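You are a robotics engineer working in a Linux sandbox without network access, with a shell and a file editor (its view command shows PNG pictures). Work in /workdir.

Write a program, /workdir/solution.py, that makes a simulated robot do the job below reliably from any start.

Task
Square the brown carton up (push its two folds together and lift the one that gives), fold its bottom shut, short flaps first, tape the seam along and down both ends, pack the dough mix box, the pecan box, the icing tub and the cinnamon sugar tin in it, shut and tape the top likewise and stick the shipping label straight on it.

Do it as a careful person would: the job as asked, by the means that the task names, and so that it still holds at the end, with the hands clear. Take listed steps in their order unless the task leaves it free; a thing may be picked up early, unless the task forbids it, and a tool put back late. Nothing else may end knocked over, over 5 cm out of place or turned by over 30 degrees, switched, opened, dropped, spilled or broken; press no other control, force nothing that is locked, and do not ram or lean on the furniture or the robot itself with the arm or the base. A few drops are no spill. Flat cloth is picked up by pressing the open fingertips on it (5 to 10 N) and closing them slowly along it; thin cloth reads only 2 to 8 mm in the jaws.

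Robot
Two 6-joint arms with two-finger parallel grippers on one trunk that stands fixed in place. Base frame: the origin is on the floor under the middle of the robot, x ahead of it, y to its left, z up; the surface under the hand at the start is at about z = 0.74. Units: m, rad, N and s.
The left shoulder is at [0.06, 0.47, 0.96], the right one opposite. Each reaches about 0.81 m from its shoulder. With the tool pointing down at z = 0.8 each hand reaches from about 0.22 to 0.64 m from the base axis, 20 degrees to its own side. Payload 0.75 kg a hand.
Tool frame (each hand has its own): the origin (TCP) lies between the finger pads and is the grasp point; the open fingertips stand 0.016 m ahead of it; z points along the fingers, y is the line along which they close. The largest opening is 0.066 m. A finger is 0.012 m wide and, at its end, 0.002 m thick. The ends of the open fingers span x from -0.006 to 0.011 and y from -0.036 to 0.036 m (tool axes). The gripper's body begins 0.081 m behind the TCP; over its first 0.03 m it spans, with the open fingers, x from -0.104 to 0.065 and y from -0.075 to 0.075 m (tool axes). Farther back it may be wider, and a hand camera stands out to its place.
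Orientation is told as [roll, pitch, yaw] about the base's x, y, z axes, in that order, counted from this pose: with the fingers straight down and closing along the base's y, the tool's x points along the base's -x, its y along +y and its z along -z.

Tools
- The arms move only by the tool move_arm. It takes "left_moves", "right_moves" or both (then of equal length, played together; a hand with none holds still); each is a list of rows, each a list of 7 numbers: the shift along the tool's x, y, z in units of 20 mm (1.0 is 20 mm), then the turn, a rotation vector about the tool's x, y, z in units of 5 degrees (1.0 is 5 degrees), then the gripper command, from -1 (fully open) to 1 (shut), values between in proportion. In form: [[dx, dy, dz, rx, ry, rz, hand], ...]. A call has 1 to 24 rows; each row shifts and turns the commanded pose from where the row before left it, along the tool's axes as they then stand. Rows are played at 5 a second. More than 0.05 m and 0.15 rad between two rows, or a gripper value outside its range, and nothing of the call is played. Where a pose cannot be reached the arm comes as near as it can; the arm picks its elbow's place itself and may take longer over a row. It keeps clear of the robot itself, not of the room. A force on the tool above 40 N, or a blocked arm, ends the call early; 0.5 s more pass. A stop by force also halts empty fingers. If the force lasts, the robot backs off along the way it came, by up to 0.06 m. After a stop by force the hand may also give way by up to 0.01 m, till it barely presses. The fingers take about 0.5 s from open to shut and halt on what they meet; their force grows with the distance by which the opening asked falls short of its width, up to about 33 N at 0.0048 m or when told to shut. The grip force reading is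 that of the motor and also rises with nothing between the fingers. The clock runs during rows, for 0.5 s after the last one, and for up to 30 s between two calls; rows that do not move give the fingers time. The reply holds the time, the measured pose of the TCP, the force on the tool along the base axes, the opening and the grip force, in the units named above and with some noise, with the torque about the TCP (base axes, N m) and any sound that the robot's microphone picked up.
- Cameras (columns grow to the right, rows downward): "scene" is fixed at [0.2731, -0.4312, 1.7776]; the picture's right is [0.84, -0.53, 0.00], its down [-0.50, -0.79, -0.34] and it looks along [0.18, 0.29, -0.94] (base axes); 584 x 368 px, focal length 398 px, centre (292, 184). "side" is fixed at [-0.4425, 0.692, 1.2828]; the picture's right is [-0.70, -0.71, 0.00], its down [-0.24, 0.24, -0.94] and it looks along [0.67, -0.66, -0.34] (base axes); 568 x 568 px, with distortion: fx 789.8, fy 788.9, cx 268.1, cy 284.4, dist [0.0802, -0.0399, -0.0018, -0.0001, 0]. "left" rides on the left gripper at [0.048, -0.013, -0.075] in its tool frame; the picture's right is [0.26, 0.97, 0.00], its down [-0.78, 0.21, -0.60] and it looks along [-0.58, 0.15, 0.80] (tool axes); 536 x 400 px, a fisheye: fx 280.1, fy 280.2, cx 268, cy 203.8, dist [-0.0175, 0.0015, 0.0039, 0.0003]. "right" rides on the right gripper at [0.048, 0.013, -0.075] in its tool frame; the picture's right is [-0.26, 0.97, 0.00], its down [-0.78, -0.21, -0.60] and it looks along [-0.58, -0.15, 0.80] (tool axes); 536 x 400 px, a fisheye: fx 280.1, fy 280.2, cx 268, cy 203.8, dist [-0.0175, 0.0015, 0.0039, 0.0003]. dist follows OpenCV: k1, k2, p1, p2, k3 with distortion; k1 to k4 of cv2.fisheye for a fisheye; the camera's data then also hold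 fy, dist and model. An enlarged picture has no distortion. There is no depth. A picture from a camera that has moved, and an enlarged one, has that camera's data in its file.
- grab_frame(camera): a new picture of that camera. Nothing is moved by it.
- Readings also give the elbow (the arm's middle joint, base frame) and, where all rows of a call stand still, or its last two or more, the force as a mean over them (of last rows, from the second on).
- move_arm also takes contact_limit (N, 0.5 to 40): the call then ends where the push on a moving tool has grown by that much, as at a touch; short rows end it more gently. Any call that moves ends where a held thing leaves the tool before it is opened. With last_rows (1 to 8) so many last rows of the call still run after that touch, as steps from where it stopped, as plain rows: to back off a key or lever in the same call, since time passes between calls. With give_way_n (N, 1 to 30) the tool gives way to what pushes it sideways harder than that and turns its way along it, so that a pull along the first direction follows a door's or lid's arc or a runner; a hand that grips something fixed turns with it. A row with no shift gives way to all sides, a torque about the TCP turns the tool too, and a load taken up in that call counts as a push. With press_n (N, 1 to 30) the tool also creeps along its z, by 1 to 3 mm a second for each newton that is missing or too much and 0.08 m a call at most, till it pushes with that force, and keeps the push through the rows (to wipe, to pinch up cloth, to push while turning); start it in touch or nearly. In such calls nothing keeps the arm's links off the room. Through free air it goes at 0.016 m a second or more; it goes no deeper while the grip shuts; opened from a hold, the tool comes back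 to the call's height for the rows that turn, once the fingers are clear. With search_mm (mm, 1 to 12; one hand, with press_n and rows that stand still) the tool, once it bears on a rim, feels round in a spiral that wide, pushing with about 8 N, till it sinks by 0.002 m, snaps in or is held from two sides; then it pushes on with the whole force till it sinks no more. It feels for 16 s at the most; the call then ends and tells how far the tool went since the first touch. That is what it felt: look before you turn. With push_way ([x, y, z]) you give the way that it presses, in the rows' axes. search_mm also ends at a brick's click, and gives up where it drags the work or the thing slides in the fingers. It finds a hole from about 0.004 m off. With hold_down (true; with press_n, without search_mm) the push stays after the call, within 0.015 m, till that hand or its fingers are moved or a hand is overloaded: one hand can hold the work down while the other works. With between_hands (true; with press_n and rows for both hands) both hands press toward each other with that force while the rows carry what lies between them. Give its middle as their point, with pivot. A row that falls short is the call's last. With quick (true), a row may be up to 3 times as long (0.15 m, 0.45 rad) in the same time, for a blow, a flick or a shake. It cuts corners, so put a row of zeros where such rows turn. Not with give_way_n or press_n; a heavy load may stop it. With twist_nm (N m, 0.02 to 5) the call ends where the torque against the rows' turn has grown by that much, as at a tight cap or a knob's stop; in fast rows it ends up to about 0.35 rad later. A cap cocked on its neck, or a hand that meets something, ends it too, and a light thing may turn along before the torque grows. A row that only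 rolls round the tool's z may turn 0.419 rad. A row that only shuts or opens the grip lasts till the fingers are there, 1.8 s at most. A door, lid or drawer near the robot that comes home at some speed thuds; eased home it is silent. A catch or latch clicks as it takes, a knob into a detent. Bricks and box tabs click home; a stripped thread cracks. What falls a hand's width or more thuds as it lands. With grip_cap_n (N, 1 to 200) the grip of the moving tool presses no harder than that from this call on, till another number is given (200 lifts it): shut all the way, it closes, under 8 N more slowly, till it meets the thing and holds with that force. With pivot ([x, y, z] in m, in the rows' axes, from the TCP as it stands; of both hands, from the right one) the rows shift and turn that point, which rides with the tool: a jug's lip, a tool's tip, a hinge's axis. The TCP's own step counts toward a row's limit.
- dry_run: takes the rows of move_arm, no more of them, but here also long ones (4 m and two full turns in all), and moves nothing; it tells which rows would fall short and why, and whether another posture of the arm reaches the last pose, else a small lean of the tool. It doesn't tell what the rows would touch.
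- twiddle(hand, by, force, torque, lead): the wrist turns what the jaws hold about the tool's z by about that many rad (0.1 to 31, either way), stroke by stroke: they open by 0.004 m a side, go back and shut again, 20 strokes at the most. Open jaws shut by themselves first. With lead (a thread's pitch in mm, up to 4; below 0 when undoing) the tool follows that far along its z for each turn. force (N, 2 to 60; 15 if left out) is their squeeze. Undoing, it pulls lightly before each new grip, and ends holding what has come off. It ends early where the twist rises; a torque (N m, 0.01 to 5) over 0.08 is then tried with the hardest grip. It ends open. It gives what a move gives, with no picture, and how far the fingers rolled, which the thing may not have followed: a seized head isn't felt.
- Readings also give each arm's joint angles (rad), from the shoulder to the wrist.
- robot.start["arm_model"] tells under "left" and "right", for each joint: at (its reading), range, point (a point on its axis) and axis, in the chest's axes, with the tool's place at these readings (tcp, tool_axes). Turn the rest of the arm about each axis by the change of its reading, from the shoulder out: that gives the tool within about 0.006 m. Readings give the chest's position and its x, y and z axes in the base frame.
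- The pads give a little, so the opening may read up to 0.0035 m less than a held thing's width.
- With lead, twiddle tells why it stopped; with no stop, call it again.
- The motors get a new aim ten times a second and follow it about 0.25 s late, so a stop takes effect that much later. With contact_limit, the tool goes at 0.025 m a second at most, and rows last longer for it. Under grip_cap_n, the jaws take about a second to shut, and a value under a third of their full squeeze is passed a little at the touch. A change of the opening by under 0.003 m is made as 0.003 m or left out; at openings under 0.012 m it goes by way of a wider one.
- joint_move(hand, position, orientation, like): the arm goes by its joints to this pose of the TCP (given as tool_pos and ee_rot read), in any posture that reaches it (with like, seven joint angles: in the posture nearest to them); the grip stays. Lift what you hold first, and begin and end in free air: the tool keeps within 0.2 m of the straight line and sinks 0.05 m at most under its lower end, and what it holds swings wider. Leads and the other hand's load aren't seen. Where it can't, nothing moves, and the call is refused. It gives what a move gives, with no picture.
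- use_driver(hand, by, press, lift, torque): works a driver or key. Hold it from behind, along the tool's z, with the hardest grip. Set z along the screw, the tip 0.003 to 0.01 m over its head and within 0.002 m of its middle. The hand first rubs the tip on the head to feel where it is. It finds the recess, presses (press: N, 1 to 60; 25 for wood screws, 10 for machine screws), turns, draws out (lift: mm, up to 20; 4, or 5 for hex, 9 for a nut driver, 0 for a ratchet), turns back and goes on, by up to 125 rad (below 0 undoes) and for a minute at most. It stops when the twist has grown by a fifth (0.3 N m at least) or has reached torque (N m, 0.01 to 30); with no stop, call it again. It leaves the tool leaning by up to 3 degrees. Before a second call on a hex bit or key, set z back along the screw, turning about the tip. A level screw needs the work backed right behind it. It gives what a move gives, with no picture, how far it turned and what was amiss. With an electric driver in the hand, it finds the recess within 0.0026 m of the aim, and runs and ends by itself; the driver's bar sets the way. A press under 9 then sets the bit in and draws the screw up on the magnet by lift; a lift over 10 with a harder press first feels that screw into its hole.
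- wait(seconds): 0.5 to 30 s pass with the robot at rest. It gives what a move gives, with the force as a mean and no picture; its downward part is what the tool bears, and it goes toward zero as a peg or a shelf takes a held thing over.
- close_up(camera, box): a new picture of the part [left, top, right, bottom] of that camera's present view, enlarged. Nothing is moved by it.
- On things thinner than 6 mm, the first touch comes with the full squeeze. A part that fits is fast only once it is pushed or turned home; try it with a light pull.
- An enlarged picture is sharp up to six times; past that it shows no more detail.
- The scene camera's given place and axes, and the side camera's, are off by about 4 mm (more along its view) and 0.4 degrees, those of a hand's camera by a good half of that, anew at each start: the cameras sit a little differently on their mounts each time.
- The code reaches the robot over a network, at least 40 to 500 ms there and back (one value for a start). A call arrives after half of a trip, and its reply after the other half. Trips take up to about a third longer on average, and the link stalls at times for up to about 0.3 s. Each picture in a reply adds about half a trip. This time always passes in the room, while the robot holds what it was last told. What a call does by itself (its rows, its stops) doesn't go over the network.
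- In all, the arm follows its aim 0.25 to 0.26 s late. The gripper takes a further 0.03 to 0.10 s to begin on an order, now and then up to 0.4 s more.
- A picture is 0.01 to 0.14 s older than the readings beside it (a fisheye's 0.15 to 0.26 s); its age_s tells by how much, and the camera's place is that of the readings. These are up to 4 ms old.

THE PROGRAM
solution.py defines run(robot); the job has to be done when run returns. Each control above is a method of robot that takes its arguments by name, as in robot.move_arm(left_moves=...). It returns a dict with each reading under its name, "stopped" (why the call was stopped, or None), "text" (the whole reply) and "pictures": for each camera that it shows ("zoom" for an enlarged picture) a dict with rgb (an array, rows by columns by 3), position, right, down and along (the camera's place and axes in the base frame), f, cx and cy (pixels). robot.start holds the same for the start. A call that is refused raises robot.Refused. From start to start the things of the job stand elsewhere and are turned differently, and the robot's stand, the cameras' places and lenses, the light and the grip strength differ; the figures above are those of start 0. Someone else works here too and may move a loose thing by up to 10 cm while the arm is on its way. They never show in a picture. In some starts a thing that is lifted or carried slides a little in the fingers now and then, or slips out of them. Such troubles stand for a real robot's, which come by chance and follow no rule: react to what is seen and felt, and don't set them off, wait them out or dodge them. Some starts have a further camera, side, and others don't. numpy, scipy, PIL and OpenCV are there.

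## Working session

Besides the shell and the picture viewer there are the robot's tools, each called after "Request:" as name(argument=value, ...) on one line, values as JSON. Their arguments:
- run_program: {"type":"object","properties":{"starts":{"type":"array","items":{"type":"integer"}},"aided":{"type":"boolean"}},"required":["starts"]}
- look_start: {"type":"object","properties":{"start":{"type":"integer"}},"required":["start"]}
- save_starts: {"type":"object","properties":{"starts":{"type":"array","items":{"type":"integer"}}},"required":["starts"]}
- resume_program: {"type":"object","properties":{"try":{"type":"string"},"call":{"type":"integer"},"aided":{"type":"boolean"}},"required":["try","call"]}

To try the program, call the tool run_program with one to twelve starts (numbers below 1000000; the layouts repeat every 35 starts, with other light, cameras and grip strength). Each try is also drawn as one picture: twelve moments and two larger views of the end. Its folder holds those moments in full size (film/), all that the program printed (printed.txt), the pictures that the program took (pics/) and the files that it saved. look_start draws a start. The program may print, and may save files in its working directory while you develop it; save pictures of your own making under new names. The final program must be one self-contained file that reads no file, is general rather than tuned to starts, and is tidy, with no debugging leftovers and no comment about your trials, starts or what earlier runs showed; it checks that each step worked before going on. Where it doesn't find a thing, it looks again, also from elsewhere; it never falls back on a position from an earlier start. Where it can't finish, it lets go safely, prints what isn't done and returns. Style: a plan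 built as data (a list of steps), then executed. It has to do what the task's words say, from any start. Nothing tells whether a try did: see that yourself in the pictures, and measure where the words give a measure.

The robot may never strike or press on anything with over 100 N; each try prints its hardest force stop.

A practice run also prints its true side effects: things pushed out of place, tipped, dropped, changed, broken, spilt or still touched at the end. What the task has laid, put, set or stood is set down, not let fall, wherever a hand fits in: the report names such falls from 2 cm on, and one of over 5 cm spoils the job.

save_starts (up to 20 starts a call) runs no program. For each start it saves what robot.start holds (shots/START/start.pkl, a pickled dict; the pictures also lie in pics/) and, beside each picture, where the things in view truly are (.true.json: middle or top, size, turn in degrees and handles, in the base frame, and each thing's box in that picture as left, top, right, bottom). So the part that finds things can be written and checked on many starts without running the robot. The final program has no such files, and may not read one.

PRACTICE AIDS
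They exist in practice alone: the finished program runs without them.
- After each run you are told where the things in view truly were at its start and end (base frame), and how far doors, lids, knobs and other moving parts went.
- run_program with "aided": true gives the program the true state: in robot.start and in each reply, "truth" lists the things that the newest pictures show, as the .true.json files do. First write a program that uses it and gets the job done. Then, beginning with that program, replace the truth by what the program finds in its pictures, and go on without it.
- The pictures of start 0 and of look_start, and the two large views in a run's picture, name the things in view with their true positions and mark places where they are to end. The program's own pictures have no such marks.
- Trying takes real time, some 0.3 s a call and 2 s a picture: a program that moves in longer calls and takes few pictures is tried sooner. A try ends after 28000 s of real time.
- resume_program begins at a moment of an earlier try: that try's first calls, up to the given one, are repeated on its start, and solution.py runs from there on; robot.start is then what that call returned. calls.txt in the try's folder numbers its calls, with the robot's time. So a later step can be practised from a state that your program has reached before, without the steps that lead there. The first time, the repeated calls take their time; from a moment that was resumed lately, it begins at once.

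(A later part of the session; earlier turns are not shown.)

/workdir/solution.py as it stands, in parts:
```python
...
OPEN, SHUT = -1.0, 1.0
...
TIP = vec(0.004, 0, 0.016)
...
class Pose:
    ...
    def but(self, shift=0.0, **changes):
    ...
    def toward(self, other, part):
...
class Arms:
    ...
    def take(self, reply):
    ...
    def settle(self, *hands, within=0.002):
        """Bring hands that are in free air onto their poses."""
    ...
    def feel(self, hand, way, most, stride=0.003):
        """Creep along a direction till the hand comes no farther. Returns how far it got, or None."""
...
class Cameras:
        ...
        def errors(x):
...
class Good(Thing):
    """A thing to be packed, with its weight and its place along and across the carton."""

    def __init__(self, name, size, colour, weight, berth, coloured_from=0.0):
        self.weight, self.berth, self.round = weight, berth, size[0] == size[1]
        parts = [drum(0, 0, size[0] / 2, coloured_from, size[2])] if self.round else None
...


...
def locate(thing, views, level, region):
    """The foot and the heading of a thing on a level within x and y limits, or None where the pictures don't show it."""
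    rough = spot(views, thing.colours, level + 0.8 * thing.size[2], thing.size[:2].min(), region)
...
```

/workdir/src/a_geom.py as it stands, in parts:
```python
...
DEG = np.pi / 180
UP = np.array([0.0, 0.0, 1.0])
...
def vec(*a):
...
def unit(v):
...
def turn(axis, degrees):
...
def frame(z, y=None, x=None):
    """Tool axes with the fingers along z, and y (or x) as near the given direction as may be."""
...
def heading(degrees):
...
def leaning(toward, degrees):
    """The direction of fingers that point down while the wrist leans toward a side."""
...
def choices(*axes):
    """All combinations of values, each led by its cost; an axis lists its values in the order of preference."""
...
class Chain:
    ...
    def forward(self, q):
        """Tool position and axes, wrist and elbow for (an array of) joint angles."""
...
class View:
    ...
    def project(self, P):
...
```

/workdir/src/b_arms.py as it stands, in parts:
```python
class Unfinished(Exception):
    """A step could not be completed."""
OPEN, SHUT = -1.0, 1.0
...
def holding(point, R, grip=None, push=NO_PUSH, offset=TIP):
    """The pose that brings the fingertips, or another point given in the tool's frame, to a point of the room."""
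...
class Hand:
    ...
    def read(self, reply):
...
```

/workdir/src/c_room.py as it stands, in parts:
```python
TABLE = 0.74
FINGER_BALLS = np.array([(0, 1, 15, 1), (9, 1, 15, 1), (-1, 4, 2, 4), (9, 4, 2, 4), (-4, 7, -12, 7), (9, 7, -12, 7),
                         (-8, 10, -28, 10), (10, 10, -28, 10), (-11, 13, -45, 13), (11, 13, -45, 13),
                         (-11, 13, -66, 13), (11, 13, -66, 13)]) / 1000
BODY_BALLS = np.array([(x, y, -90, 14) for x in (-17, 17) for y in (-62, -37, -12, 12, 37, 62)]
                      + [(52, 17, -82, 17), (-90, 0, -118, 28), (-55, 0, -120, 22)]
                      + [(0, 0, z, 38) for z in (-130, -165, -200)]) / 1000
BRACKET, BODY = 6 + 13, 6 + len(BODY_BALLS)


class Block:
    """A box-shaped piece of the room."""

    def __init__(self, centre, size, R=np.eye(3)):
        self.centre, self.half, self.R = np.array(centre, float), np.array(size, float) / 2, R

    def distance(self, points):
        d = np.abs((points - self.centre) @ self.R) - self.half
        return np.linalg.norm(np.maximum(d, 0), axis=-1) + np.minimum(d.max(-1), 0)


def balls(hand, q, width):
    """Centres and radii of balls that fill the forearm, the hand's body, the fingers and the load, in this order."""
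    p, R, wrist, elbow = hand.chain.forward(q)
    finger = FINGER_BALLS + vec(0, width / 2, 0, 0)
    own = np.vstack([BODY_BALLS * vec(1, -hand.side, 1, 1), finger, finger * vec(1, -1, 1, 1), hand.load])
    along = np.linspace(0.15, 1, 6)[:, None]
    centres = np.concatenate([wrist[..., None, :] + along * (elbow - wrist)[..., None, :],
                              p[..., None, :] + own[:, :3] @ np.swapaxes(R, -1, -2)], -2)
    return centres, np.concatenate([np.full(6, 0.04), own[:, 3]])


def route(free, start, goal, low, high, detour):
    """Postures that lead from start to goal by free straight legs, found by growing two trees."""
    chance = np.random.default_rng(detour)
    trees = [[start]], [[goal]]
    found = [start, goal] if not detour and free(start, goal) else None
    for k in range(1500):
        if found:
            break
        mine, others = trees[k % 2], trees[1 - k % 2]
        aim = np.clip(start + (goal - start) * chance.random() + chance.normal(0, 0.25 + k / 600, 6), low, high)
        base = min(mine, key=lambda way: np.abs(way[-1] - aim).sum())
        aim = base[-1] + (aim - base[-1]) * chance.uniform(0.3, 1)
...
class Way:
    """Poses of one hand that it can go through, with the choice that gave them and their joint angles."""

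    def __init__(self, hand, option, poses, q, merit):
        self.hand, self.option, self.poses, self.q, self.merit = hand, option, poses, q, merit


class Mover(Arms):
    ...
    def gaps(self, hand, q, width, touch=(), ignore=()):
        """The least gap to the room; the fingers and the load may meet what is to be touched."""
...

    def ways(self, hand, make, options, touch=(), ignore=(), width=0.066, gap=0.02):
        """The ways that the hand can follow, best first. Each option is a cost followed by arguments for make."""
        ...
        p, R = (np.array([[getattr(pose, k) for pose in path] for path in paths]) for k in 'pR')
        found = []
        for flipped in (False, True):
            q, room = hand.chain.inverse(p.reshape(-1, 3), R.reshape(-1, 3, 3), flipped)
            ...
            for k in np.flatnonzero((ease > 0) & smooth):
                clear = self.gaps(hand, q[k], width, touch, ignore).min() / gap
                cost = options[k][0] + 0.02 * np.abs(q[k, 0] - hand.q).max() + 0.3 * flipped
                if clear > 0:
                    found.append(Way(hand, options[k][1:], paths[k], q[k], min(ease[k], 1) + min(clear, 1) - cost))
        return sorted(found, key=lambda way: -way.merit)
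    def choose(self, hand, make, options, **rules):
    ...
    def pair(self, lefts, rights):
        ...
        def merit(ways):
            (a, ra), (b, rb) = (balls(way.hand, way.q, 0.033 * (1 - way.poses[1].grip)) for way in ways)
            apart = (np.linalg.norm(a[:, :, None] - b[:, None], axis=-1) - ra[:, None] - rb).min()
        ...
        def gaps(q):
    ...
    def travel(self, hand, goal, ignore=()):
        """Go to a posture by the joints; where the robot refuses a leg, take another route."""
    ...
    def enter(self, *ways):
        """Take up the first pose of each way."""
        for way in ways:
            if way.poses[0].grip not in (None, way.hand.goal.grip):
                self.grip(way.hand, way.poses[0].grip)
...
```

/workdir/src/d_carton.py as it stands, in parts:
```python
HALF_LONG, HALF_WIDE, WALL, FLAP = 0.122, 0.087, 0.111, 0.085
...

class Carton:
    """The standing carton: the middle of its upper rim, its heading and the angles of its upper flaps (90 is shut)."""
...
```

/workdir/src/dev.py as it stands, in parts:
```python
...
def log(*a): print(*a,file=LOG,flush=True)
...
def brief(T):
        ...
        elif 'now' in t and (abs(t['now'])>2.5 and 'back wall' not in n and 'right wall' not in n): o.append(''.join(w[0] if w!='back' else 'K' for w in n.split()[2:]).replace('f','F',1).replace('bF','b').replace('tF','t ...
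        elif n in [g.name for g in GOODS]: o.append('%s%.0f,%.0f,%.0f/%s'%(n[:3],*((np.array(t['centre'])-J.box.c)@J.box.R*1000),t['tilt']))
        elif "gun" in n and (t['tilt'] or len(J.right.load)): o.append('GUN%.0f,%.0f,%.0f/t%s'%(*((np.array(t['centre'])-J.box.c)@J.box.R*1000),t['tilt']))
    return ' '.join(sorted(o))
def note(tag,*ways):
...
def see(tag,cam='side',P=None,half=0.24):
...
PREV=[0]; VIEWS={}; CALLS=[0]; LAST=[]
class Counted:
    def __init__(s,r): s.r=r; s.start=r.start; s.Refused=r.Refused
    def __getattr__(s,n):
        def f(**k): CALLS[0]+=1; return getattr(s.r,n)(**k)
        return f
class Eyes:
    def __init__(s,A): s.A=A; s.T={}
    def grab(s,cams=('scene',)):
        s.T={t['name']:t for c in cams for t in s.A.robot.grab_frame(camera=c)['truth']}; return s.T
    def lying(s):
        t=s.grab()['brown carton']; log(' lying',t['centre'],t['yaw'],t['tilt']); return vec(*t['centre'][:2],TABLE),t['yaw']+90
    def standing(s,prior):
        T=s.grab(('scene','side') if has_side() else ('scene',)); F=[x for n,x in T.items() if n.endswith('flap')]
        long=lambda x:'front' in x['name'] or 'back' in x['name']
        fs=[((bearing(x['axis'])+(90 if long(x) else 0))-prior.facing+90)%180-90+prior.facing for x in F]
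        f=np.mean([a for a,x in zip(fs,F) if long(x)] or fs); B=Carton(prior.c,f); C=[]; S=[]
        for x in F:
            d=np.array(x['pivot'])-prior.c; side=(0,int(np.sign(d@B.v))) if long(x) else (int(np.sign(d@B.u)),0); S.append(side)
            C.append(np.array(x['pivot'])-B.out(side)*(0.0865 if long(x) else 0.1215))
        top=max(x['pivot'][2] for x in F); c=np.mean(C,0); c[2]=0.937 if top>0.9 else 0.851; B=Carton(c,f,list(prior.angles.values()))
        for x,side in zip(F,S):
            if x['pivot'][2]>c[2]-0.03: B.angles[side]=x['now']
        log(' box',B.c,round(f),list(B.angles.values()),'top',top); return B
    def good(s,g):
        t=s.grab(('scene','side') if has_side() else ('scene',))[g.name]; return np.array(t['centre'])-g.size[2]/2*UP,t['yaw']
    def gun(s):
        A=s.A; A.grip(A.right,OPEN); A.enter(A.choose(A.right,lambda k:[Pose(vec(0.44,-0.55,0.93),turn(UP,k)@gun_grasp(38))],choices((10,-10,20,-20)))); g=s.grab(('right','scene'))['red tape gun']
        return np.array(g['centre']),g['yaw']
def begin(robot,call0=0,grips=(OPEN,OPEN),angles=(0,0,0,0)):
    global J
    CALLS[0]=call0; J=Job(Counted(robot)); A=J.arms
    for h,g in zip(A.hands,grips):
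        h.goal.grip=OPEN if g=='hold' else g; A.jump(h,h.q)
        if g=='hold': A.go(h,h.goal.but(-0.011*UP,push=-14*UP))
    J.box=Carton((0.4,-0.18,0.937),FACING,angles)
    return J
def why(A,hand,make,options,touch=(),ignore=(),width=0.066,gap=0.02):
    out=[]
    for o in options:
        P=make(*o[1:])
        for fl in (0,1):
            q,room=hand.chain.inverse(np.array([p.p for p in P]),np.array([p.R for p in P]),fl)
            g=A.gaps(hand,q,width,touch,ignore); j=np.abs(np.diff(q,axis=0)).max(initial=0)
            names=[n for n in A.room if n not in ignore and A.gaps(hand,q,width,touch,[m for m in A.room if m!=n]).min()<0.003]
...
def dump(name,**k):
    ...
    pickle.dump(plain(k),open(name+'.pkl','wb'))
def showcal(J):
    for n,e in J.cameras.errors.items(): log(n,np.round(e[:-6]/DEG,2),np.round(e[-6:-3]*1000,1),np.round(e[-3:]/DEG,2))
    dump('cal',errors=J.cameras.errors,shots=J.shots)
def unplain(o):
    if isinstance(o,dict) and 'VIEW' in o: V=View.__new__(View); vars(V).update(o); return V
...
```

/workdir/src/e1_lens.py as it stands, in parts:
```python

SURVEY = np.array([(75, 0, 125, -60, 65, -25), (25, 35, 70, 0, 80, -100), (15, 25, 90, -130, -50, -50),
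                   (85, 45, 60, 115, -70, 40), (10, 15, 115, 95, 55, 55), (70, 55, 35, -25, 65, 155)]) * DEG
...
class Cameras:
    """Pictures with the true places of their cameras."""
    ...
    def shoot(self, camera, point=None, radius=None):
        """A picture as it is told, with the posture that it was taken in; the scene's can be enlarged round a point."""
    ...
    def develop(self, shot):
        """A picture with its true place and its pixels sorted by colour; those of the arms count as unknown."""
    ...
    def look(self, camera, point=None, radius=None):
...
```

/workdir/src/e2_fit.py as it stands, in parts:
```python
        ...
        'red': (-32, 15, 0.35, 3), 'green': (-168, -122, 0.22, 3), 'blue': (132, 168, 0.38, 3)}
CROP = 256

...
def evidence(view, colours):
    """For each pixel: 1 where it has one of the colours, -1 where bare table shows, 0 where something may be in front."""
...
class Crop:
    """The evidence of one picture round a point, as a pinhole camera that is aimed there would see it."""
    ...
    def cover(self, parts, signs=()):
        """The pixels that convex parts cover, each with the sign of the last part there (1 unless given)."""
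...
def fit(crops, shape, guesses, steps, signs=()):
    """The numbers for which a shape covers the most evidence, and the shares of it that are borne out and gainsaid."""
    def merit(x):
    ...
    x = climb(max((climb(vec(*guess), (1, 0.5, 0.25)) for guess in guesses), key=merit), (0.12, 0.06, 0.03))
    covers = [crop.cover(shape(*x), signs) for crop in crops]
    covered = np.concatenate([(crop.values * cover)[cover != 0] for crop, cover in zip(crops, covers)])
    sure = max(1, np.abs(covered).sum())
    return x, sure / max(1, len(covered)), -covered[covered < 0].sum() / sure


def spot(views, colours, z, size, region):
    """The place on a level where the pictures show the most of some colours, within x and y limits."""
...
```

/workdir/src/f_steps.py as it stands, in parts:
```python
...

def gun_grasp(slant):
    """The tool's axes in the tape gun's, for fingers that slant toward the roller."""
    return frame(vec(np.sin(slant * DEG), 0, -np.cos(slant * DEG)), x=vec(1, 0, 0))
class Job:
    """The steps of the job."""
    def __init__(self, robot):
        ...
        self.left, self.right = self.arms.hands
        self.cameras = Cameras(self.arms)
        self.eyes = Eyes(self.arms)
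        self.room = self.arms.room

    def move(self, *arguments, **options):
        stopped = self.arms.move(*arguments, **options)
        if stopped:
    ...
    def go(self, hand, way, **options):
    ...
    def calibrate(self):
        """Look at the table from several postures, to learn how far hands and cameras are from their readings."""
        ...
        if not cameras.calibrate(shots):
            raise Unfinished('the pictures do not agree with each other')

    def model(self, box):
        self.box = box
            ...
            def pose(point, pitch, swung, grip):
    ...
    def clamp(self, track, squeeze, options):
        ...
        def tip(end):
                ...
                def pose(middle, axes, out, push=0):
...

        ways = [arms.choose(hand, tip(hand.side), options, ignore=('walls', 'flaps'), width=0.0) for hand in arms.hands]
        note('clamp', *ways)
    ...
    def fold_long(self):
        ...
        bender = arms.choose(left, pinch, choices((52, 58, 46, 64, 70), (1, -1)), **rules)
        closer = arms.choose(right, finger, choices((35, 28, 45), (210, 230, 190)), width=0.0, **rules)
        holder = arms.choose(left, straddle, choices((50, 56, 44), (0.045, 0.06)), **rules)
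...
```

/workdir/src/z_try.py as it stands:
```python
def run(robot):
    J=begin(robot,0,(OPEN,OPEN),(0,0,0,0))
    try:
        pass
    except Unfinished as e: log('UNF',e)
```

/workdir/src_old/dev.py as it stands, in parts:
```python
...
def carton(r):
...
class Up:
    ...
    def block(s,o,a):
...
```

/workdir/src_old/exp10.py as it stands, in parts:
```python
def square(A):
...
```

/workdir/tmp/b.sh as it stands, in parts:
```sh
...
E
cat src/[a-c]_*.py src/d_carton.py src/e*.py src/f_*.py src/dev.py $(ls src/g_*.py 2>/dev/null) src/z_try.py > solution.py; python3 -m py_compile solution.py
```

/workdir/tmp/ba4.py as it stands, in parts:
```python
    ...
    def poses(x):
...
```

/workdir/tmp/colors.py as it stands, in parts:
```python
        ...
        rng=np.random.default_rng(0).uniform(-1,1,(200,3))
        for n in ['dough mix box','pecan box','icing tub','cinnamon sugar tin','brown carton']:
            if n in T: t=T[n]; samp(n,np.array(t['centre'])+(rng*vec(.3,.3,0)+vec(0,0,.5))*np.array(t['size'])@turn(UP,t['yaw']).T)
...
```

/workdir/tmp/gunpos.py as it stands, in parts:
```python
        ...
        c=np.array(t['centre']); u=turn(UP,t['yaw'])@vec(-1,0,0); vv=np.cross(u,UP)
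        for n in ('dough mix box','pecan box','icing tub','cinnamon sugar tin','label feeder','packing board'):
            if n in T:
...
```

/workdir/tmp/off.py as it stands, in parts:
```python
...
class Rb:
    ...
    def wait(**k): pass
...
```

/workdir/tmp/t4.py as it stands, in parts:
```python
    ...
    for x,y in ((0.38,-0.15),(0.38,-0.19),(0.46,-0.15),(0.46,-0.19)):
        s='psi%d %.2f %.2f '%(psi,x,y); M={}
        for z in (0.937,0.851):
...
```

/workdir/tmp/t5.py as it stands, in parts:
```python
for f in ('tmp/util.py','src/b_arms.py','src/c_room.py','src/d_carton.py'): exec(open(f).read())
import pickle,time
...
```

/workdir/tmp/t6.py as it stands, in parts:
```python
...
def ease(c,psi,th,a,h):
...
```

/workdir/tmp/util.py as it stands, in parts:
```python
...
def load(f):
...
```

View /workdir/tmp/a.png

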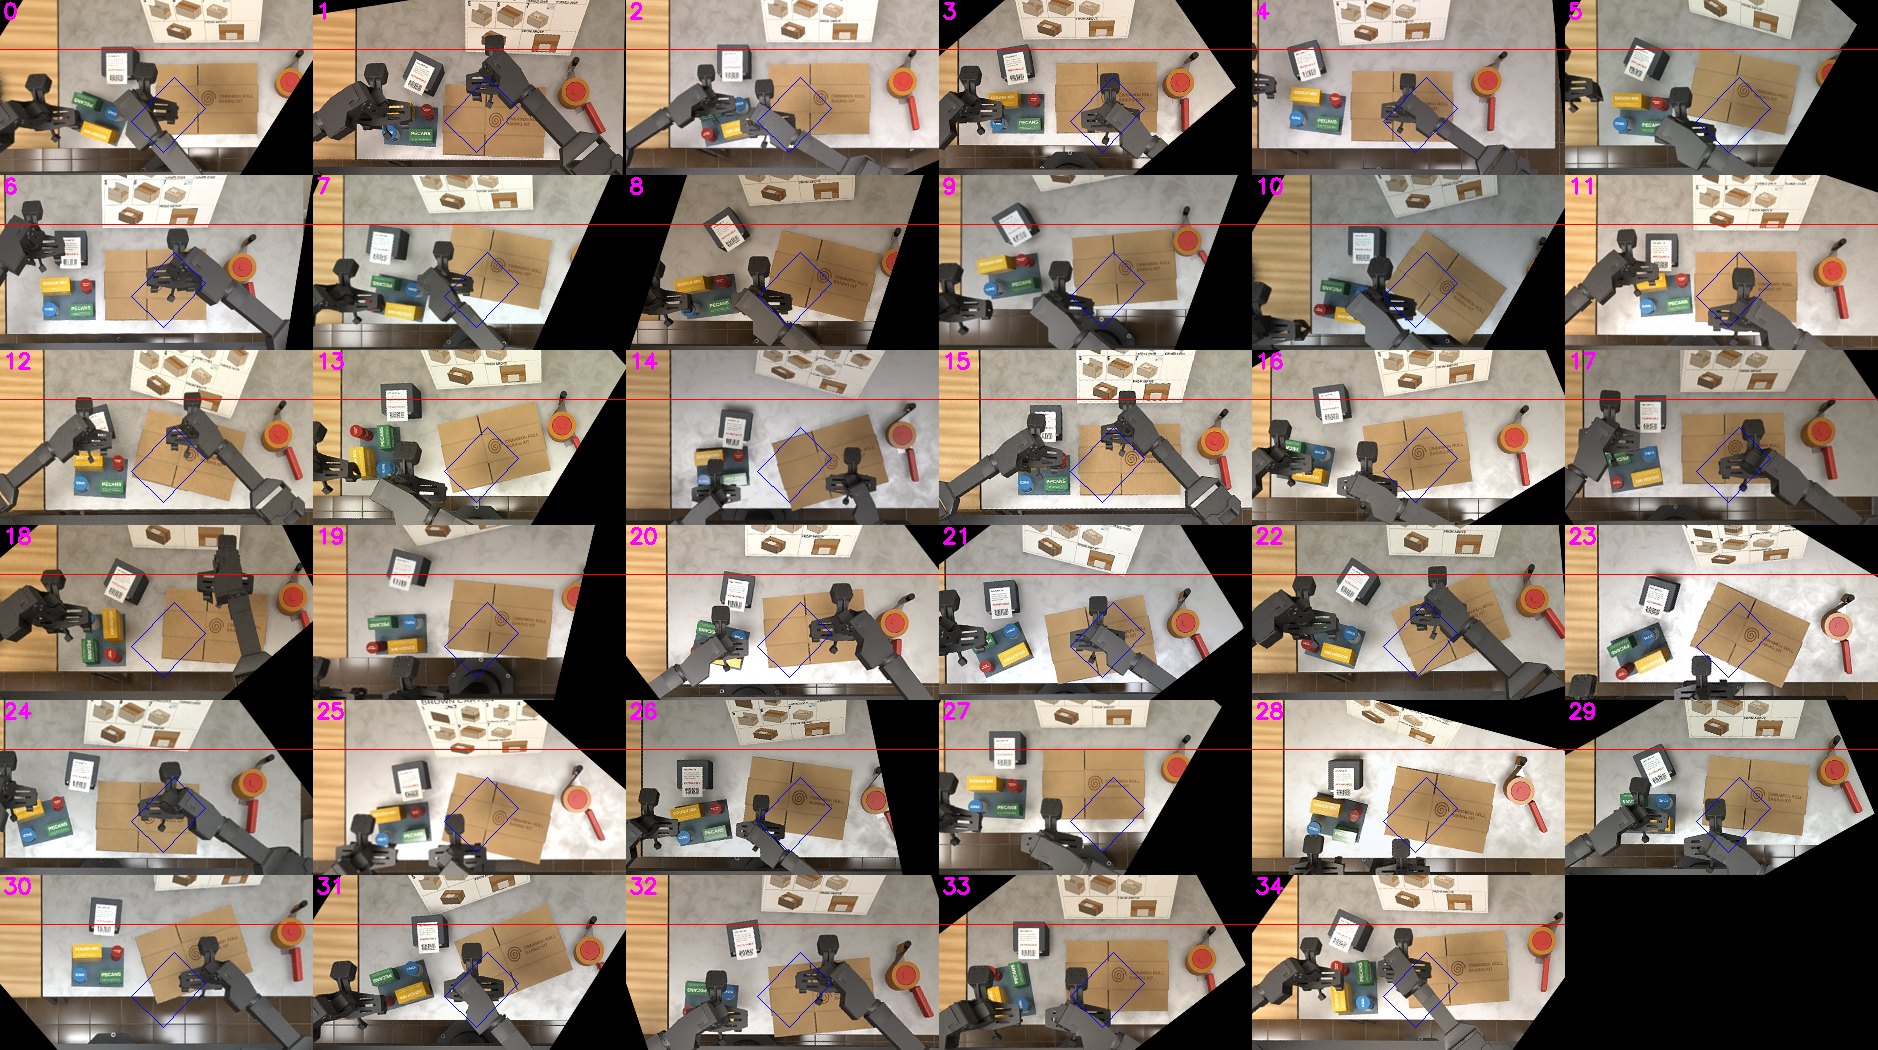

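```bash
cd /workdir && cp -r src tmp/src_bak1 && python3 - <<'E'
def sub(p,*pairs):
    s=open(p).read()
    for a,b in pairs:
        assert a in s,(p,a)
        s=s.replace(a,b)
    open(p,'w').write(s)
s=open('src/c_room.py').read()
a=s.index('class Block:'); b=s.index('def route')
s=s[:a]+'''class Block:
    """A piece of the room: a box, or a drum that stands in that box."""

    def __init__(self, centre, size, R=np.eye(3), drum=False):
        self.centre, self.half, self.R, self.drum = np.array(centre, float), np.array(size, float) / 2, R, drum

    def moved(self, foot, facing):
        return Block(foot + turn(UP, facing) @ self.centre, 2 * self.half, turn(UP, facing) @ self.R, self.drum)

    def corners(self):
        return self.centre + ((DRUM if self.drum else CUBE) * self.half) @ self.R.T

    def distance(self, points):
        d = (points - self.centre) @ self.R
        if self.drum:
            d[..., 0], d[..., 1] = np.hypot(d[..., 0], d[..., 1]), 0
        d = np.abs(d) - self.half
        return np.linalg.norm(np.maximum(d, 0), axis=-1) + np.minimum(d.max(-1), 0)


def balls(hand, q, width):
    """Centres and radii of balls that fill the forearm, the hand's body, the fingers and the load, in this order."""
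    p, R, wrist, elbow = hand.chain.forward(q)
    own = np.vstack([BODY_BALLS * vec(1, -hand.side, 1, 1), FINGER_BALLS, FINGER_BALLS * vec(1, -1, 1, 1), hand.load])
    spread = np.repeat((0, 0.5, -0.5, 0), (len(BODY_BALLS), len(FINGER_BALLS), len(FINGER_BALLS), len(hand.load)))
    places = own[:, :3] + np.multiply.outer(np.multiply.outer(width, spread), (0, 1, 0))
    along = np.linspace(0.15, 1, 6)[:, None]
    centres = np.concatenate([wrist[..., None, :] + along * (elbow - wrist)[..., None, :],
                              p[..., None, :] + places @ np.swapaxes(R, -1, -2)], -2)
    return centres, np.concatenate([np.full(6, 0.04), own[:, 3]])


'''+s[b:]
open('src/c_room.py','w').write(s)
sub('src/c_room.py',
("BRACKET, BODY =","CUBE = np.array(list(itertools.product((-1, 1), repeat=3)))\nDRUM = np.array([heading(angle) + end * UP for angle in range(0, 360, 20) for end in (-1, 1)])\nBRACKET, BODY ="),
('''    """Poses of one hand that it can go through, with the choice that gave them and their joint angles."""

    def __init__(self, hand, option, poses, q, merit):
        self.hand, self.option, self.poses, self.q, self.merit = hand, option, poses, q, merit
''','''    """Poses of one hand that it can go through, with the choice that gave them, their joint angles and openings."""

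    def __init__(self, hand, option, poses, q, widths, merit):
        self.hand, self.option, self.poses, self.q, self.widths, self.merit = hand, option, poses, q, widths, merit
'''),
("touch=(), ignore=(), width=0.066, gap=0.02):","touch=(), ignore=(), width=0.0, gap=0.02):"),
('''        found = []
        for flipped''','''        widths = np.maximum(width, 0.033 * (1 - np.array([[pose.grip for pose in path] for path in paths])))
        found = []
        for flipped'''),
("self.gaps(hand, q[k], width, touch, ignore)","self.gaps(hand, q[k], widths[k], touch, ignore)"),
("found.append(Way(hand, options[k][1:], paths[k], q[k], min(ease[k], 1) + min(clear, 1) - cost))","merit = min(ease[k], 1) + min(clear, 1) - cost\n                    found.append(Way(hand, options[k][1:], paths[k], q[k], widths[k], merit))"),
("balls(way.hand, way.q, 0.033 * (1 - way.poses[1].grip))","balls(way.hand, way.q, way.widths)"),
("if way.poses[0].grip not in (None, way.hand.goal.grip):","if way.poses[0].grip != way.hand.goal.grip:"),
)
sub('src/f_steps.py',(", width=0.0)",")"),(" width=0.0,",""))
s=open('src/e2_fit.py').read()
a=s.index('def spot('); s=s[:a]+'''def votes(views, colours, z, region):
    """A grid of places on a level, within x and y limits, and how much the pictures speak for some colours there."""
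    grid = np.stack(np.meshgrid(*(np.arange(*limits, PITCH) for limits in region), z), -1)[:, :, 0]
    return grid, sum(cv2.remap(evidence(view, colours), view.project(grid).astype(np.float32), None, cv2.INTER_LINEAR).clip(-0.3)
                     for view in views)


def spot(views, colours, z, size, region):
    """The place on a level where the pictures show the most of some colours."""
    grid, counts = votes(views, colours, z, region)
    return grid.reshape(-1, 3)[cv2.GaussianBlur(counts, (0, 0), size / 3 / PITCH).argmax()]


def laid(blocks, z):
    """The shape of a rigid thing on a level: its parts for a place and a heading."""
    parts = [block.corners() for block in blocks]

    def shape(x, y, facing):
        R = np.array([heading(facing), heading(facing + 90), UP])
        return [part @ R + (x, y, z) for part in parts]
    return shape
'''
s=s.replace("CROP = 256","CROP, PITCH = 256, 0.005")
a=s.index('    covers = [crop'); b=s.index('def votes')
s=s[:a]+'''    covers = [crop.cover(shape(*x), signs) for crop in crops]
    covered = [(crop.values * cover)[cover != 0] for crop, cover in zip(crops, covers)]
    every = np.concatenate(covered)
    return x, max((part > 0.5).sum() / max(1, len(part)) for part in covered), (every < -0.5).sum() / max(1, np.abs(every).sum())


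'''+s[b:]
s=s.replace('"""The numbers for which a shape covers the most evidence, and the shares of it that are borne out and gainsaid."""','"""The numbers for which a shape covers the most evidence; the share of it that the best picture bears out, and that is gainsaid."""')
open('src/e2_fit.py','w').write(s)
s=open('src/d_carton.py').read()
s=s.replace('''class Carton:''','''def folds(angle):
    """The four folds of the carton's cross-section, from the middle of a long wall: along this wall, and away from it."""
    rise = 0.17 * vec(-np.cos(angle * DEG), np.sin(angle * DEG))
    return np.array([(0.12, 0), (-0.12, 0), rise - (0.12, 0), rise + (0.12, 0)])


class Sleeve:
    """The lying carton: the middle of its lower wall, its heading, the angle it is opened to, and its far flaps' length."""

    def __init__(self, centre, facing, angle, beyond=FLAP):
        self.c, self.facing, self.angle, self.beyond = vec(*centre[:2], TABLE), facing, angle, beyond
        self.v, self.u = heading(facing), heading(facing + 90)

    def at(self, along, up=0.0, across=0.0):
        return self.c + along * self.u + up * UP + across * self.v

    def walls(self):
        corners = [self.at(along, up + 0.004, (self.beyond - FLAP) / 2) for along, up in folds(self.angle)]
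        blocks = []
        for a, b in zip(corners, corners[1:] + corners[:1]):
            along = unit(b - a)
            normal = np.cross(self.v, along)
            blocks.append(Block((a + b) / 2 + 0.002 * normal, (WALL + FLAP + self.beyond, np.linalg.norm(b - a), 0.004),
                                np.column_stack([self.v, along, normal])))
        return blocks


class Carton:''')
open('src/d_carton.py','w').write(s)
E
cat > src/e3_eyes.py <<'E'


BOARD = TABLE + 0.005
GAZE = vec(-0.03, 0, 0)
SURVEY_SPOTS = (0.43, -0.3), (0.43, 0.12), (0.75, -0.1)


class Thing:
    """A rigid thing: its size, the blocks that fill it, and the colours and blocks that it is known by."""

    def __init__(self, name, size, colours, blocks=None, shown=None, signs=(), headings=(-30, 0, 30)):
        self.name, self.size, self.colours, self.signs, self.headings = name, vec(*size), colours, signs, headings
        self.round = size[0] == size[1]
        self.blocks = blocks or [Block(size[2] / 2 * UP, size, drum=self.round)]
        self.shown = shown or self.blocks


class Good(Thing):
    """A thing to be packed, with its weight and its place along and across the carton."""

    def __init__(self, name, size, colour, weight, berth, shown=None):
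        super().__init__(name, size, (colour,), shown=shown, headings=(0,) if size[0] == size[1] else (-60, 0, 60))
        self.weight, self.berth = weight, berth


GOODS = (Good('dough mix box', (0.11, 0.052, 0.068), 'yellow', 2, (-0.045, -0.037)),
         Good('pecan box', (0.09, 0.046, 0.052), 'green', 1, (0.05, 0.04)),
         Good('icing tub', (0.054, 0.054, 0.058), 'blue', 1, (0.058, -0.037), [Block(0.054 * UP, (0.055, 0.055, 0.008), drum=True)]),
         Good('cinnamon sugar tin', (0.046, 0.046, 0.07), 'red', 1, (-0.055, 0.04)))
FLAT = Thing('carton', (0.281, 0.41, 0.012), ('card',), [Block(0.006 * UP, (0.281, 0.402, 0.011)), Block(0.006 * UP, (WALL, 0.411, 0.011))])
FEEDER = Thing('label feeder', (0.118, 0.12, 0.075), ('black',),
               [Block(0.0375 * UP, (0.118, 0.12, 0.075)), Block((-0.026, 0, 0.075), (0.114, 0.076, 0))], signs=(1, -1))
GUN_BLOCKS = [Block((0.0365, 0.008, 0.029), (0.11, 0.11, 0.05), drum=True), Block((-0.087, -0.017, 0.029), (0.132, 0.02, 0.034)),
              Block((0.125, -0.04, 0.029), (0.07, 0.05, 0.058))]
GUN = Thing('tape gun', (0.31, 0.13, 0.058), ('orange', 'red'), GUN_BLOCKS, GUN_BLOCKS[:2])


def around(point, radius):
    return [(value - radius, value + radius) for value in point[:2]]


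def locate(thing, views, level, region):
    """The foot and the heading of a thing on a level within x and y limits, or None where the pictures don't show it."""
    rough = spot(views, thing.colours, level + 0.8 * thing.size[2], thing.size[:2].min(), region)
    reach = np.linalg.norm(thing.size)
    crops = [Crop(view, evidence(view, thing.colours), rough, 0.8 * reach) for view in views]
    steps = 0.08 * reach, 0.08 * reach, 10 * (not thing.round)
    x, seen, gainsaid = fit(crops, laid(thing.shown, level), [(*rough[:2], a) for a in thing.headings], steps, thing.signs)
    log('  ', thing.name, x, '%.2f %.2f' % (seen, gainsaid))
    return (vec(*x[:2], level), x[2]) if seen > 0.4 and gainsaid < 0.45 else None


class Eyes:
    """Finds the things of the job, and keeps the arms' picture of the room up to date."""

    def __init__(self, arms):
        self.arms, self.room, self.cameras = arms, arms.room, Cameras(arms)
        self.places, self.edge = {}, None

    def park(self, *hands):
        for hand in hands:
            self.arms.travel(hand, PARK)

    def survey(self):
        """Look at the table from several postures, learn how far hands and cameras are from their readings, and take stock."""
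        arms, cameras = self.arms, self.cameras
        self.room['unknown'] = [Block((0.45, 0, 0.79), (0.7, 1.6, 0.12)), Block((0.8, 0, 0.95), (0.36, 1.6, 0.6))]
        self.park(*arms.hands)
        shots = [cameras.shoot('scene', vec(x, y, TABLE), 0.2) for x, y in SURVEY_SPOTS]
        for hand in arms.hands:
            for q in SURVEY:
                arms.travel(hand, q)
                shots.append(cameras.shoot(hand.name))
            self.park(hand)
        shots.append(cameras.shoot('right'))
        self.shots = shots
        if not cameras.calibrate(shots):
            raise Unfinished('the pictures do not agree with each other')
        views = [cameras.develop(shot) for shot in shots]
        grid, pale = votes(views, ('pale', 'card'), TABLE, ((0.15, 0.45), (-0.6, 0.4)))
        self.edge = grid[0, 3 + np.argmax(pale.mean(0)[6:] - pale.mean(0)[:-6]), 0]
        self.room['table'] = [Block((self.edge + 0.5, 0, TABLE - 0.1), (1.02, 3, 0.2))]
        self.room['leaflet'] = [Block((self.edge + 0.62, 0, 0.85), (0.4, 1.6, 0.9), turn(vec(0, 1, 0), 20))]
        self.find(FLAT, TABLE, ((0.25, 0.65), (-0.5, 0.05)), arms.right, views)
        self.find(GUN, TABLE, ((0.3, 0.7), (-0.85, -0.3)), arms.right, views)
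        self.find(FEEDER, TABLE, ((0.42, 0.75), (-0.1, 0.4)), arms.left, views)
        for good in GOODS:
            self.find(good, BOARD, ((0.2, 0.6), (-0.1, 0.48)), arms.left, views)
        del self.room['unknown']

    def peek(self, hand, point, distance, sides):
        """A picture of a point by a hand's camera, from the first of some sides that the arm can look from."""
        def path(side, lean, more):
            R = frame(leaning(heading(side), lean), x=heading(side))
            return [holding(point, R, OPEN, offset=GAZE + (distance + more - 0.075) * UP)]

        self.arms.enter(self.arms.choose(hand, path, choices(sides, (35, 50, 20, 65), (0, 0.05, -0.05)), gap=0.04))
        return self.cameras.look(hand.name)

    def find(self, thing, level, region, hand, views=None):
        """Locate a thing, from above and by a hand's camera; where it isn't seen, that hand looks from elsewhere."""
        middle, radius = vec(*np.mean(region, axis=1), level), np.ptp(region, axis=1).max() / 2 + thing.size.max() / 2
        views = views or [self.cameras.look('scene', middle, radius), self.cameras.look(hand.name)]
        found = locate(thing, views, level, region)
        for side in (180, 180 - 45 * hand.side, 180 + 45 * hand.side):
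            if found:
                break
            views = [self.peek(hand, middle, 0.32, (side, side + 20, side - 20)), self.cameras.look('scene', middle, radius)]
            found = locate(thing, views, level, region)
        if not found:
            raise Unfinished('the %s is not to be seen' % thing.name)
        self.places[thing.name] = found
        self.room[thing.name] = [block.moved(*found) for block in thing.blocks]
        return found

    def watch(self, point, radius):
        """Pictures of a point from above and from both sides."""
        arms = self.arms
        self.park(*arms.hands)
        return [self.cameras.look('scene', point, radius), self.peek(arms.left, point, 0.42, (125, 110, 140)),
                self.peek(arms.right, point, 0.42, (-135, -150, -120))]

    def lying(self, prior):
        """The lying carton, seen anew."""
        middle = prior.at(0, 0.08)
        views = self.watch(middle, 0.33)
        crops = [Crop(view, evidence(view, ('card', 'orange')), middle, 0.36) for view in views]
        guesses = [(*prior.at(along)[:2], prior.facing, angle) for along in (0, -0.06, 0.06) for angle in (90, 45, 5)]
        x, seen, gainsaid = fit(crops, lambda x, y, *rest: [wall.corners() for wall in Sleeve((x, y), *rest, prior.beyond).walls()],
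                                guesses, (0.02, 0.02, 8, 10))
        keep('lying', views, x, seen, gainsaid)
        if seen < 0.5 or gainsaid > 0.1:
            raise Unfinished('the lying carton is not to be seen')
        sleeve = Sleeve(x[:2], *x[2:], prior.beyond)
        self.room['carton'] = sleeve.walls()
        return sleeve
E
sed -i 's/^SURVEY = np.array/PARK = vec(0, -35, 125, 0, 80, 0) * DEG\nSURVEY = np.array/' src/e1_lens.py; grep -n "room\[" src/f_steps.py
```

```text
42:        self.room['things'] = [Block((0.45, 0, 0.79), (0.7, 1.6, 0.12))]
43:        self.room['leaflet'] = [Block((0.8, 0, 0.95), (0.36, 1.6, 0.6))]
57:        self.room['walls'], self.room['flaps'] = box.walls(), box.flaps()
66:        self.room['walls'] = [Block(front + 0.087 * UP, (0.281, 0.25, 0.178), np.column_stack([v, u, UP]))]
67:        self.room['flaps'] = []
297:        self.room[good.name] = [Block(foot + good.size[2] / 2 * UP, good.size, turn(UP, facing))]
316:        del self.room[good.name]
```

```bash
cd /workdir && python3 - <<'E'
s=open('src/f_steps.py').read()
s=s.replace("'walls'","'carton'")
a=s.index('        self.cameras = Cameras'); b=s.index('    def move(self')
s=s[:a]+'''        self.eyes = Eyes(self.arms)
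        self.room, self.park = self.arms.room, self.eyes.park
        self.attempt, self.sleeve, self.box = 0, None, None

'''+s[b:]
a=s.index('    def park(self'); b=s.index('    def model(self')
s=s[:a]+'''    def survey(self):
        self.eyes.survey()
        foot, facing = self.eyes.places[FLAT.name]
        self.sleeve = Sleeve(foot + 0.085 * heading(facing + 90), facing, 2)

    def pad(self, hand, point, lean, force=0, grip=OPEN, down=0):
        """The pose in which a hand's outer fingertip is at a point beside the lying carton, and pushes toward it."""
        out = hand.side * self.sleeve.u
        return holding(point, frame(leaning(out, lean), y=self.sleeve.u), grip, -force * out - down * UP,
                       TIP + vec(0, hand.side * 0.0165 * (1 - grip), 0))

    def unfold(self):
        """Push the two outer folds together, and lift the one that gives till the carton is square."""
        arms, left, right, sleeve = self.arms, self.left, self.right, self.sleeve
        floor = {left: 0, right: 0}
        stages = (14, 22), (14, 18), (22, 18), (30, 14), (45, 9), (60, 5), (75, 3), (88, 2)
        beside = [block.corners() for thing in (FEEDER, *GOODS) for block in self.room[thing.name]]
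        needed = max([0] + [0.14 + p[2] - p @ sleeve.u for p in np.concatenate(beside) - sleeve.c if abs(p @ sleeve.v) < 0.15])

        def backstop(across, shift, lean):
            def pose(along, up, *rest):
                return self.pad(left, sleeve.at(0.12 + along, up + floor[left], across), *rest)

            return ([pose(0.012, 0.09, lean), pose(0.012, 0.01, lean), pose(0.01, -0.001, lean), pose(0, -0.001, lean, 3),
                     pose(0, -0.001, lean, 22), pose(0, -0.001, lean, 22)]
                    + [pose(-shift * (1 - np.cos(g * DEG)), 0.002 * (g > 14), max(lean, 32, g - 35), force, SHUT) for g, force in stages[1:]]
                    + [pose(0.05 - shift, 0.06, 50, 0, SHUT)])

        def lifter(across, shift, lean):
            def pose(along, up, force=0, down=0):
                return self.pad(right, sleeve.at(-0.12 - along, up + floor[right], across), lean, force, OPEN, down)

            def fold(g, force):
                radius = np.interp(g, (30, 88), (0.17, 0.16))
                return pose(radius * np.cos(g * DEG) + shift * (1 - np.cos(g * DEG)), 0.004 + radius * np.sin(g * DEG), force, -1)

            height = (0.007, 0.009, 0.005)[self.attempt % 3]
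            return ([pose(0.182, 0.09), pose(0.182, 0.01), pose(0.178, height), pose(0.17, height, 3), pose(0.17, height, 22)]
                    + [fold(*stage) for stage in stages] + [fold(88, 2)])

        found = []
        for cost, across, shift in choices((0, -0.025, 0.025, -0.048, 0.048), (np.clip(sleeve.c[1] + 0.17, needed, 0.13), needed)):
            rules = dict(ignore=('carton', 'table'), gap=0.012)
            lefts = arms.ways(left, backstop, choices((across,), (shift,), (25, 20, 32, 15, 40, 48)), **rules)
            rights = arms.ways(right, lifter, choices((across,), (shift,), (20, 15, 25)), **rules)
            if lefts and rights:
                found.append((lefts[0].merit + rights[0].merit - cost, lefts[0], rights[0]))
        if not found:
            raise Unfinished('there is no room for the hands at the folds')
        ways = max(found, key=lambda entry: entry[0])[1:]
        note('unfold', *ways)
        arms.enter(*ways)
        self.move(*(way.poses[1] for way in ways), step=0.015)
        arms.settle(left, right)
        for hand in arms.hands:
            if arms.feel(hand, -UP, 0.024) is None:
                raise Unfinished('the table is not felt beside the carton')
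            floor[hand] = tip(hand)[2] - TABLE
        log('floor', floor[left], floor[right])
        paths = backstop(*ways[0].option), lifter(*ways[1].option)
        self.move(*(path[2] for path in paths), step=0.005)
        arms.settle(right, within=0.001)
        for k in range(3, 13):
            if k == 6:
                self.move([paths[0][5].toward(paths[0][6], t).but(grip=2 * t - 1) for t in np.linspace(0, 1, 12)], paths[1][k])
            else:
                self.move(*(path[k] for path in paths), step=0.003 if k < 5 else 0.006)
            see('k%d %.4f %s' % (k, np.linalg.norm(tip(left) - tip(right)), (tip(right) - sleeve.c) @ np.column_stack([sleeve.u, UP])), None)
        self.retreat = paths[0][-1]
        self.across = ways[0].option[0]
        self.sleeve = Sleeve(sleeve.at((tip(left) - sleeve.c) @ sleeve.u - 0.125), sleeve.facing, 88)
        self.room['carton'] = self.sleeve.walls()

    def overbend(self):
        """Bend the opened carton past square and hold it there, so that it springs back to square."""
        right, sleeve = self.right, self.sleeve

        def pose(g, down=0, lift=0.0):
            up = 0.17 * np.sin(g * DEG) - 0.0146
            along = -0.12 - (up - 0.004) / np.tan(g * DEG) - 0.004 / np.sin(g * DEG)
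            return self.pad(right, sleeve.at(along, up + lift, self.across), 20, 0, OPEN, down)

        self.go(right, pose(90, 12), step=0.004)
        see('press')
        self.go(self.left, self.retreat, step=0.012)
        self.park(self.left)
        for g in (100, 110, 120, 128, 135):
            self.go(right, pose(g, 10), step=0.006)
            see('g%d' % g, None)
        self.arms.take(self.arms.robot.wait(seconds=8))
        see('held')
        self.go(right, [pose(g) for g in (125, 112, 100, 90)] + [pose(82, 0, 0.012), pose(78, 0, 0.06)], step=0.008)
        self.sleeve = self.eyes.lying(Sleeve(sleeve.c, sleeve.facing, 90))

'''+s[b:]
s=s.replace('''def gun_grasp(slant):''','''def tip(hand):
    """Where the outer fingertip of a hand beside the lying carton is."""
    return hand.p + hand.R @ (TIP + vec(0, hand.side * hand.width / 2, 0))


def gun_grasp(slant):''')
open('src/f_steps.py','w').write(s)

s=open('src/dev.py').read()
a=s.index('class Counted'); b=s.index('def why(')
s=s[:a]+'''TRUE={}
class Counted:
    def __init__(s,r): s.r=r; s.start=r.start; s.Refused=r.Refused
    def __getattr__(s,n):
        def f(**k):
            CALLS[0]+=1; r=getattr(s.r,n)(**k)
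            TRUE.update({t['name']:dict(t,call=CALLS[0]) for t in r.get('truth',[])}); return r
        return f
import pickle,io,zlib,base64,traceback
def freeze(o):
    class P(pickle.Pickler):
        def persistent_id(s,x):
            if isinstance(x,Counted): return 'ROBOT'
            if isinstance(x,type) and globals().get(x.__name__) is x and x is not Rotation: return x.__name__
    f=io.BytesIO(); P(f).dump(o); return zlib.compress(f.getvalue(),3)
def thaw(b,robot=None):
    class U(pickle.Unpickler):
        def persistent_load(s,n): return robot if n=='ROBOT' else globals()[n]
    return U(io.BytesIO(zlib.decompress(b))).load()
def keep(tag,views,x,*rest):
    log('  ',tag,np.round(x,3),np.round(rest,2),'| true',brief([t for t in TRUE.values() if t['call']>CALLS[0]-25]))
    bare=[copy.copy(v) for v in views]
    for v in bare: v.masks=None
    open('view_%04d_%s.pk'%(CALLS[0],tag),'wb').write(freeze(dict(views=bare,x=x,true={n:t for n,t in TRUE.items() if t['call']>CALLS[0]-25},box=J.box,sleeve=J.sleeve)))
def checkpoint(k):
    E=J.eyes; shots=vars(E).pop('shots',None)
    if shots: dump('cal',errors=E.cameras.errors,shots=shots); showcal(E)
    E.cameras.scene.rgb=E.cameras.scene.rgb*0; r=J.arms.reply; J.arms.reply=None
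    open('state_%02d.pk'%k,'wb').write(freeze((CALLS[0],J))); J.arms.reply=r
def begin(robot,state=None):
    global J
    if state: CALLS[0],J=thaw(base64.b64decode(state),Counted(robot)); J.arms.reply=robot.start
    else: J=Job(Counted(robot))
    return J
def steps(first,last):
    for k in range(first,min(last+1,len(PLAN))):
        name,action,*arguments=PLAN[k]; log('==',k,name,'#%d'%CALLS[0])
        try: action(J,*arguments)
        except Unfinished as e: log('UNF',e,'@',[f.lineno for f in traceback.extract_tb(e.__traceback__)][1:],[f.name for f in traceback.extract_tb(e.__traceback__)][1:]); see('failed'); return
        checkpoint(k+1)
'''+s[b:]
a=s.index('def showcal'); b=s.index('def unplain')
s=s[:a]+'''def showcal(E):
    log(' cal',*['%s %s'%(n[0],np.round(e[:6]/DEG,1)) for n,e in E.cameras.errors.items() if n!='scene'],'edge %.3f'%E.edge)
'''+s[b:]
s=s.replace("elif n in [g.name for g in GOODS]:","elif n in [g.name for g in GOODS] and J.box:").replace('''elif "gun" in n and (''','''elif "gun" in n and J.box and (''')
s=s.replace("def why(A,hand,make,options,touch=(),ignore=(),width=0.066,gap=0.02):","def why(A,hand,make,options,touch=(),ignore=(),width=0.0,gap=0.02):").replace("        P=make(*o[1:])\n","        P=make(*o[1:]); w=np.maximum(width,[0.033*(1-p.grip) for p in P])\n").replace("A.gaps(hand,q,width,","A.gaps(hand,q,w,")
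open('src/dev.py','w').write(s)
E
cat > src/g_plan.py <<'E'


PLAN = [('look round', Job.survey),
        ('open the carton', Job.unfold),
        ('square the carton', Job.overbend)]
E
cat > tmp/b.sh <<'E'
#!/bin/bash
# b.sh FIRST LAST [RUN] ['statements']  builds solution.py: plan steps FIRST..LAST, from RUN's checkpoint
cd /workdir
python3 - "$@" <<'P'
import sys,base64,glob,zlib,pickletools
first,last=int(sys.argv[1]),int(sys.argv[2]); run=sys.argv[3] if len(sys.argv)>3 else ''; extra=sys.argv[4] if len(sys.argv)>4 else 'pass'; st=None
if run:
    d=glob.glob('runs/%s*'%run)[0]; b=open(d+'/state_%02d.pk'%first,'rb').read(); st=base64.b64encode(b).decode()
    print('resume',d,'call',next(a for op,a,_ in pickletools.genops(zlib.decompress(b)) if op.name.startswith('BININT')))
open('src/z_try.py','w').write('def run(robot):\n    J=begin(robot,%r)\n    steps(%d,%d)\n    %s\n'%(st,first,last,extra))
P
cat src/[a-f]*.py src/dev.py src/g_*.py src/z_try.py > solution.py; python3 -m py_compile solution.py
E
sed -i 's#cat src/\[a-f\]\*.py#cat src/[a-d]_*.py src/e*.py src/f*.py#' tmp/b.sh; tmp/b.sh 0 2
```

```text
(no output)
```

Request:
run_program(starts=[24], aided=true)

```text
start 24: the program ran to its end; ended at 134 s after 111 calls; force stops 1, the hardest at 40 N; side effects: kit carton back is still touched; kit carton left is still touched; kit label is still touched; picture: runs/091_start24/film.png
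truly, at the start (base frame, m): brown carton middle [0.382, -0.01, 0.742], turned -92.0 degrees; dough mix box middle [0.395, 0.377, 0.779], turned -72.0 degrees; brown carton inside top [0.332, -0.008, 0.828], turned -92.0 degrees; pecan box middle [0.33, 0.262, 0.771], turned -72.0 degrees; icing tub middle [0.302, 0.378, 0.774], turned -75.0 degrees; cinnamon sugar tin middle [0.424, 0.265, 0.78], turned -75.0 degrees; shipping label middle [0.524, 0.175, 0.815], turned -99.0 degrees; brown carton left wall middle [0.383, 0.026, 0.749], turned to 2.0 degrees (shut 90.0, open 0.0); brown carton left bottom flap middle [0.288, 0.029, 0.749], turned to 0.0 degrees (shut 90.0, open 0.0); brown carton front bottom flap middle [0.283, -0.006, 0.742], turned to 0.0 degrees (shut 90.0, open 0.0); packing board middle [0.361, 0.323, 0.742], turned -75.0 degrees; brown carton back wall middle [0.375, -0.179, 0.752], turned to 178.0 degrees (shut 90.0, open 0.0); brown carton back bottom flap middle [0.277, -0.176, 0.752], turned to 0.0 degrees (shut 90.0, open 0.0); brown carton left top flap middle [0.478, 0.022, 0.749], turned to 0.0 degrees (shut 90.0, open 0.0); brown carton front top flap middle [0.481, -0.013, 0.742], turned to 0.0 degrees (shut 90.0, open 0.0); brown carton back top flap middle [0.474, -0.183, 0.752], turned to 0.0 degrees (shut 90.0, open 0.0)
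truly, at the end (base frame, m): brown carton middle [0.404, -0.035, 0.782], turned -94.0 degrees; dough mix box middle [0.395, 0.377, 0.779], turned -72.0 degrees; brown carton inside top [0.357, -0.003, 0.864], turned -94.0 degrees; pecan box middle [0.33, 0.262, 0.771], turned -72.0 degrees; icing tub middle [0.302, 0.378, 0.774], turned -75.0 degrees; cinnamon sugar tin middle [0.424, 0.265, 0.78], turned -75.0 degrees; shipping label middle [0.524, 0.175, 0.815], turned -99.0 degrees; brown carton right wall middle [0.39, -0.227, 0.854], turned to 2.0 degrees (shut 90.0, open 0.0); brown carton left wall middle [0.407, 0.0, 0.777], turned to 2.0 degrees (shut 90.0, open 0.0); brown carton right top flap middle [0.485, -0.234, 0.854], turned to -0.0 degrees (shut 90.0, open 0.0); brown carton left top flap middle [0.502, -0.007, 0.777], turned to 0.0 degrees (shut 90.0, open 0.0); brown carton back wall middle [0.393, -0.192, 0.848], turned to 178.0 degrees (shut 90.0, open 0.0); brown carton back top flap middle [0.491, -0.199, 0.848], turned to 0.0 degrees (shut 90.0, open 0.0); brown carton front top flap middle [0.503, -0.043, 0.782], turned to 0.1 degrees (shut 90.0, open 0.0); label feeder middle [0.549, 0.171, 0.777], turned -99.0 degrees; brown carton right bottom flap middle [0.295, -0.22, 0.854], turned to -0.0 degrees (shut 90.0, open 0.0)
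truly, parts that move: brown carton left wall turns from 90 (shut) to 0 (open) degrees: 2 at the start, 2 to 14.7 on the way, 2 at the end; brown carton left bottom flap turns from 90 (shut) to 0 (open) degrees: 0 at the start, 0 to 0 on the way, 0 at the end; brown carton front bottom flap turns from 90 (shut) to 0 (open) degrees: 0 at the start, 0 to 0 on the way, 0 at the end; brown carton back wall turns from 90 (shut) to 0 (open) degrees: 178 at the start, 165.3 to 178 on the way, 178 at the end; brown carton back bottom flap turns from 90 (shut) to 0 (open) degrees: 0 at the start, 0 to 0 on the way, 0 at the end; brown carton left top flap turns from 90 (shut) to 0 (open) degrees: 0 at the start, 0 to 0 on the way, 0 at the end; brown carton front top flap turns from 90 (shut) to 0 (open) degrees: 0 at the start, 0 to 0.1 on the way, 0.1 at the end; brown carton back top flap turns from 90 (shut) to 0 (open) degrees: 0 at the start, 0 to 0 on the way, 0 at the end
```

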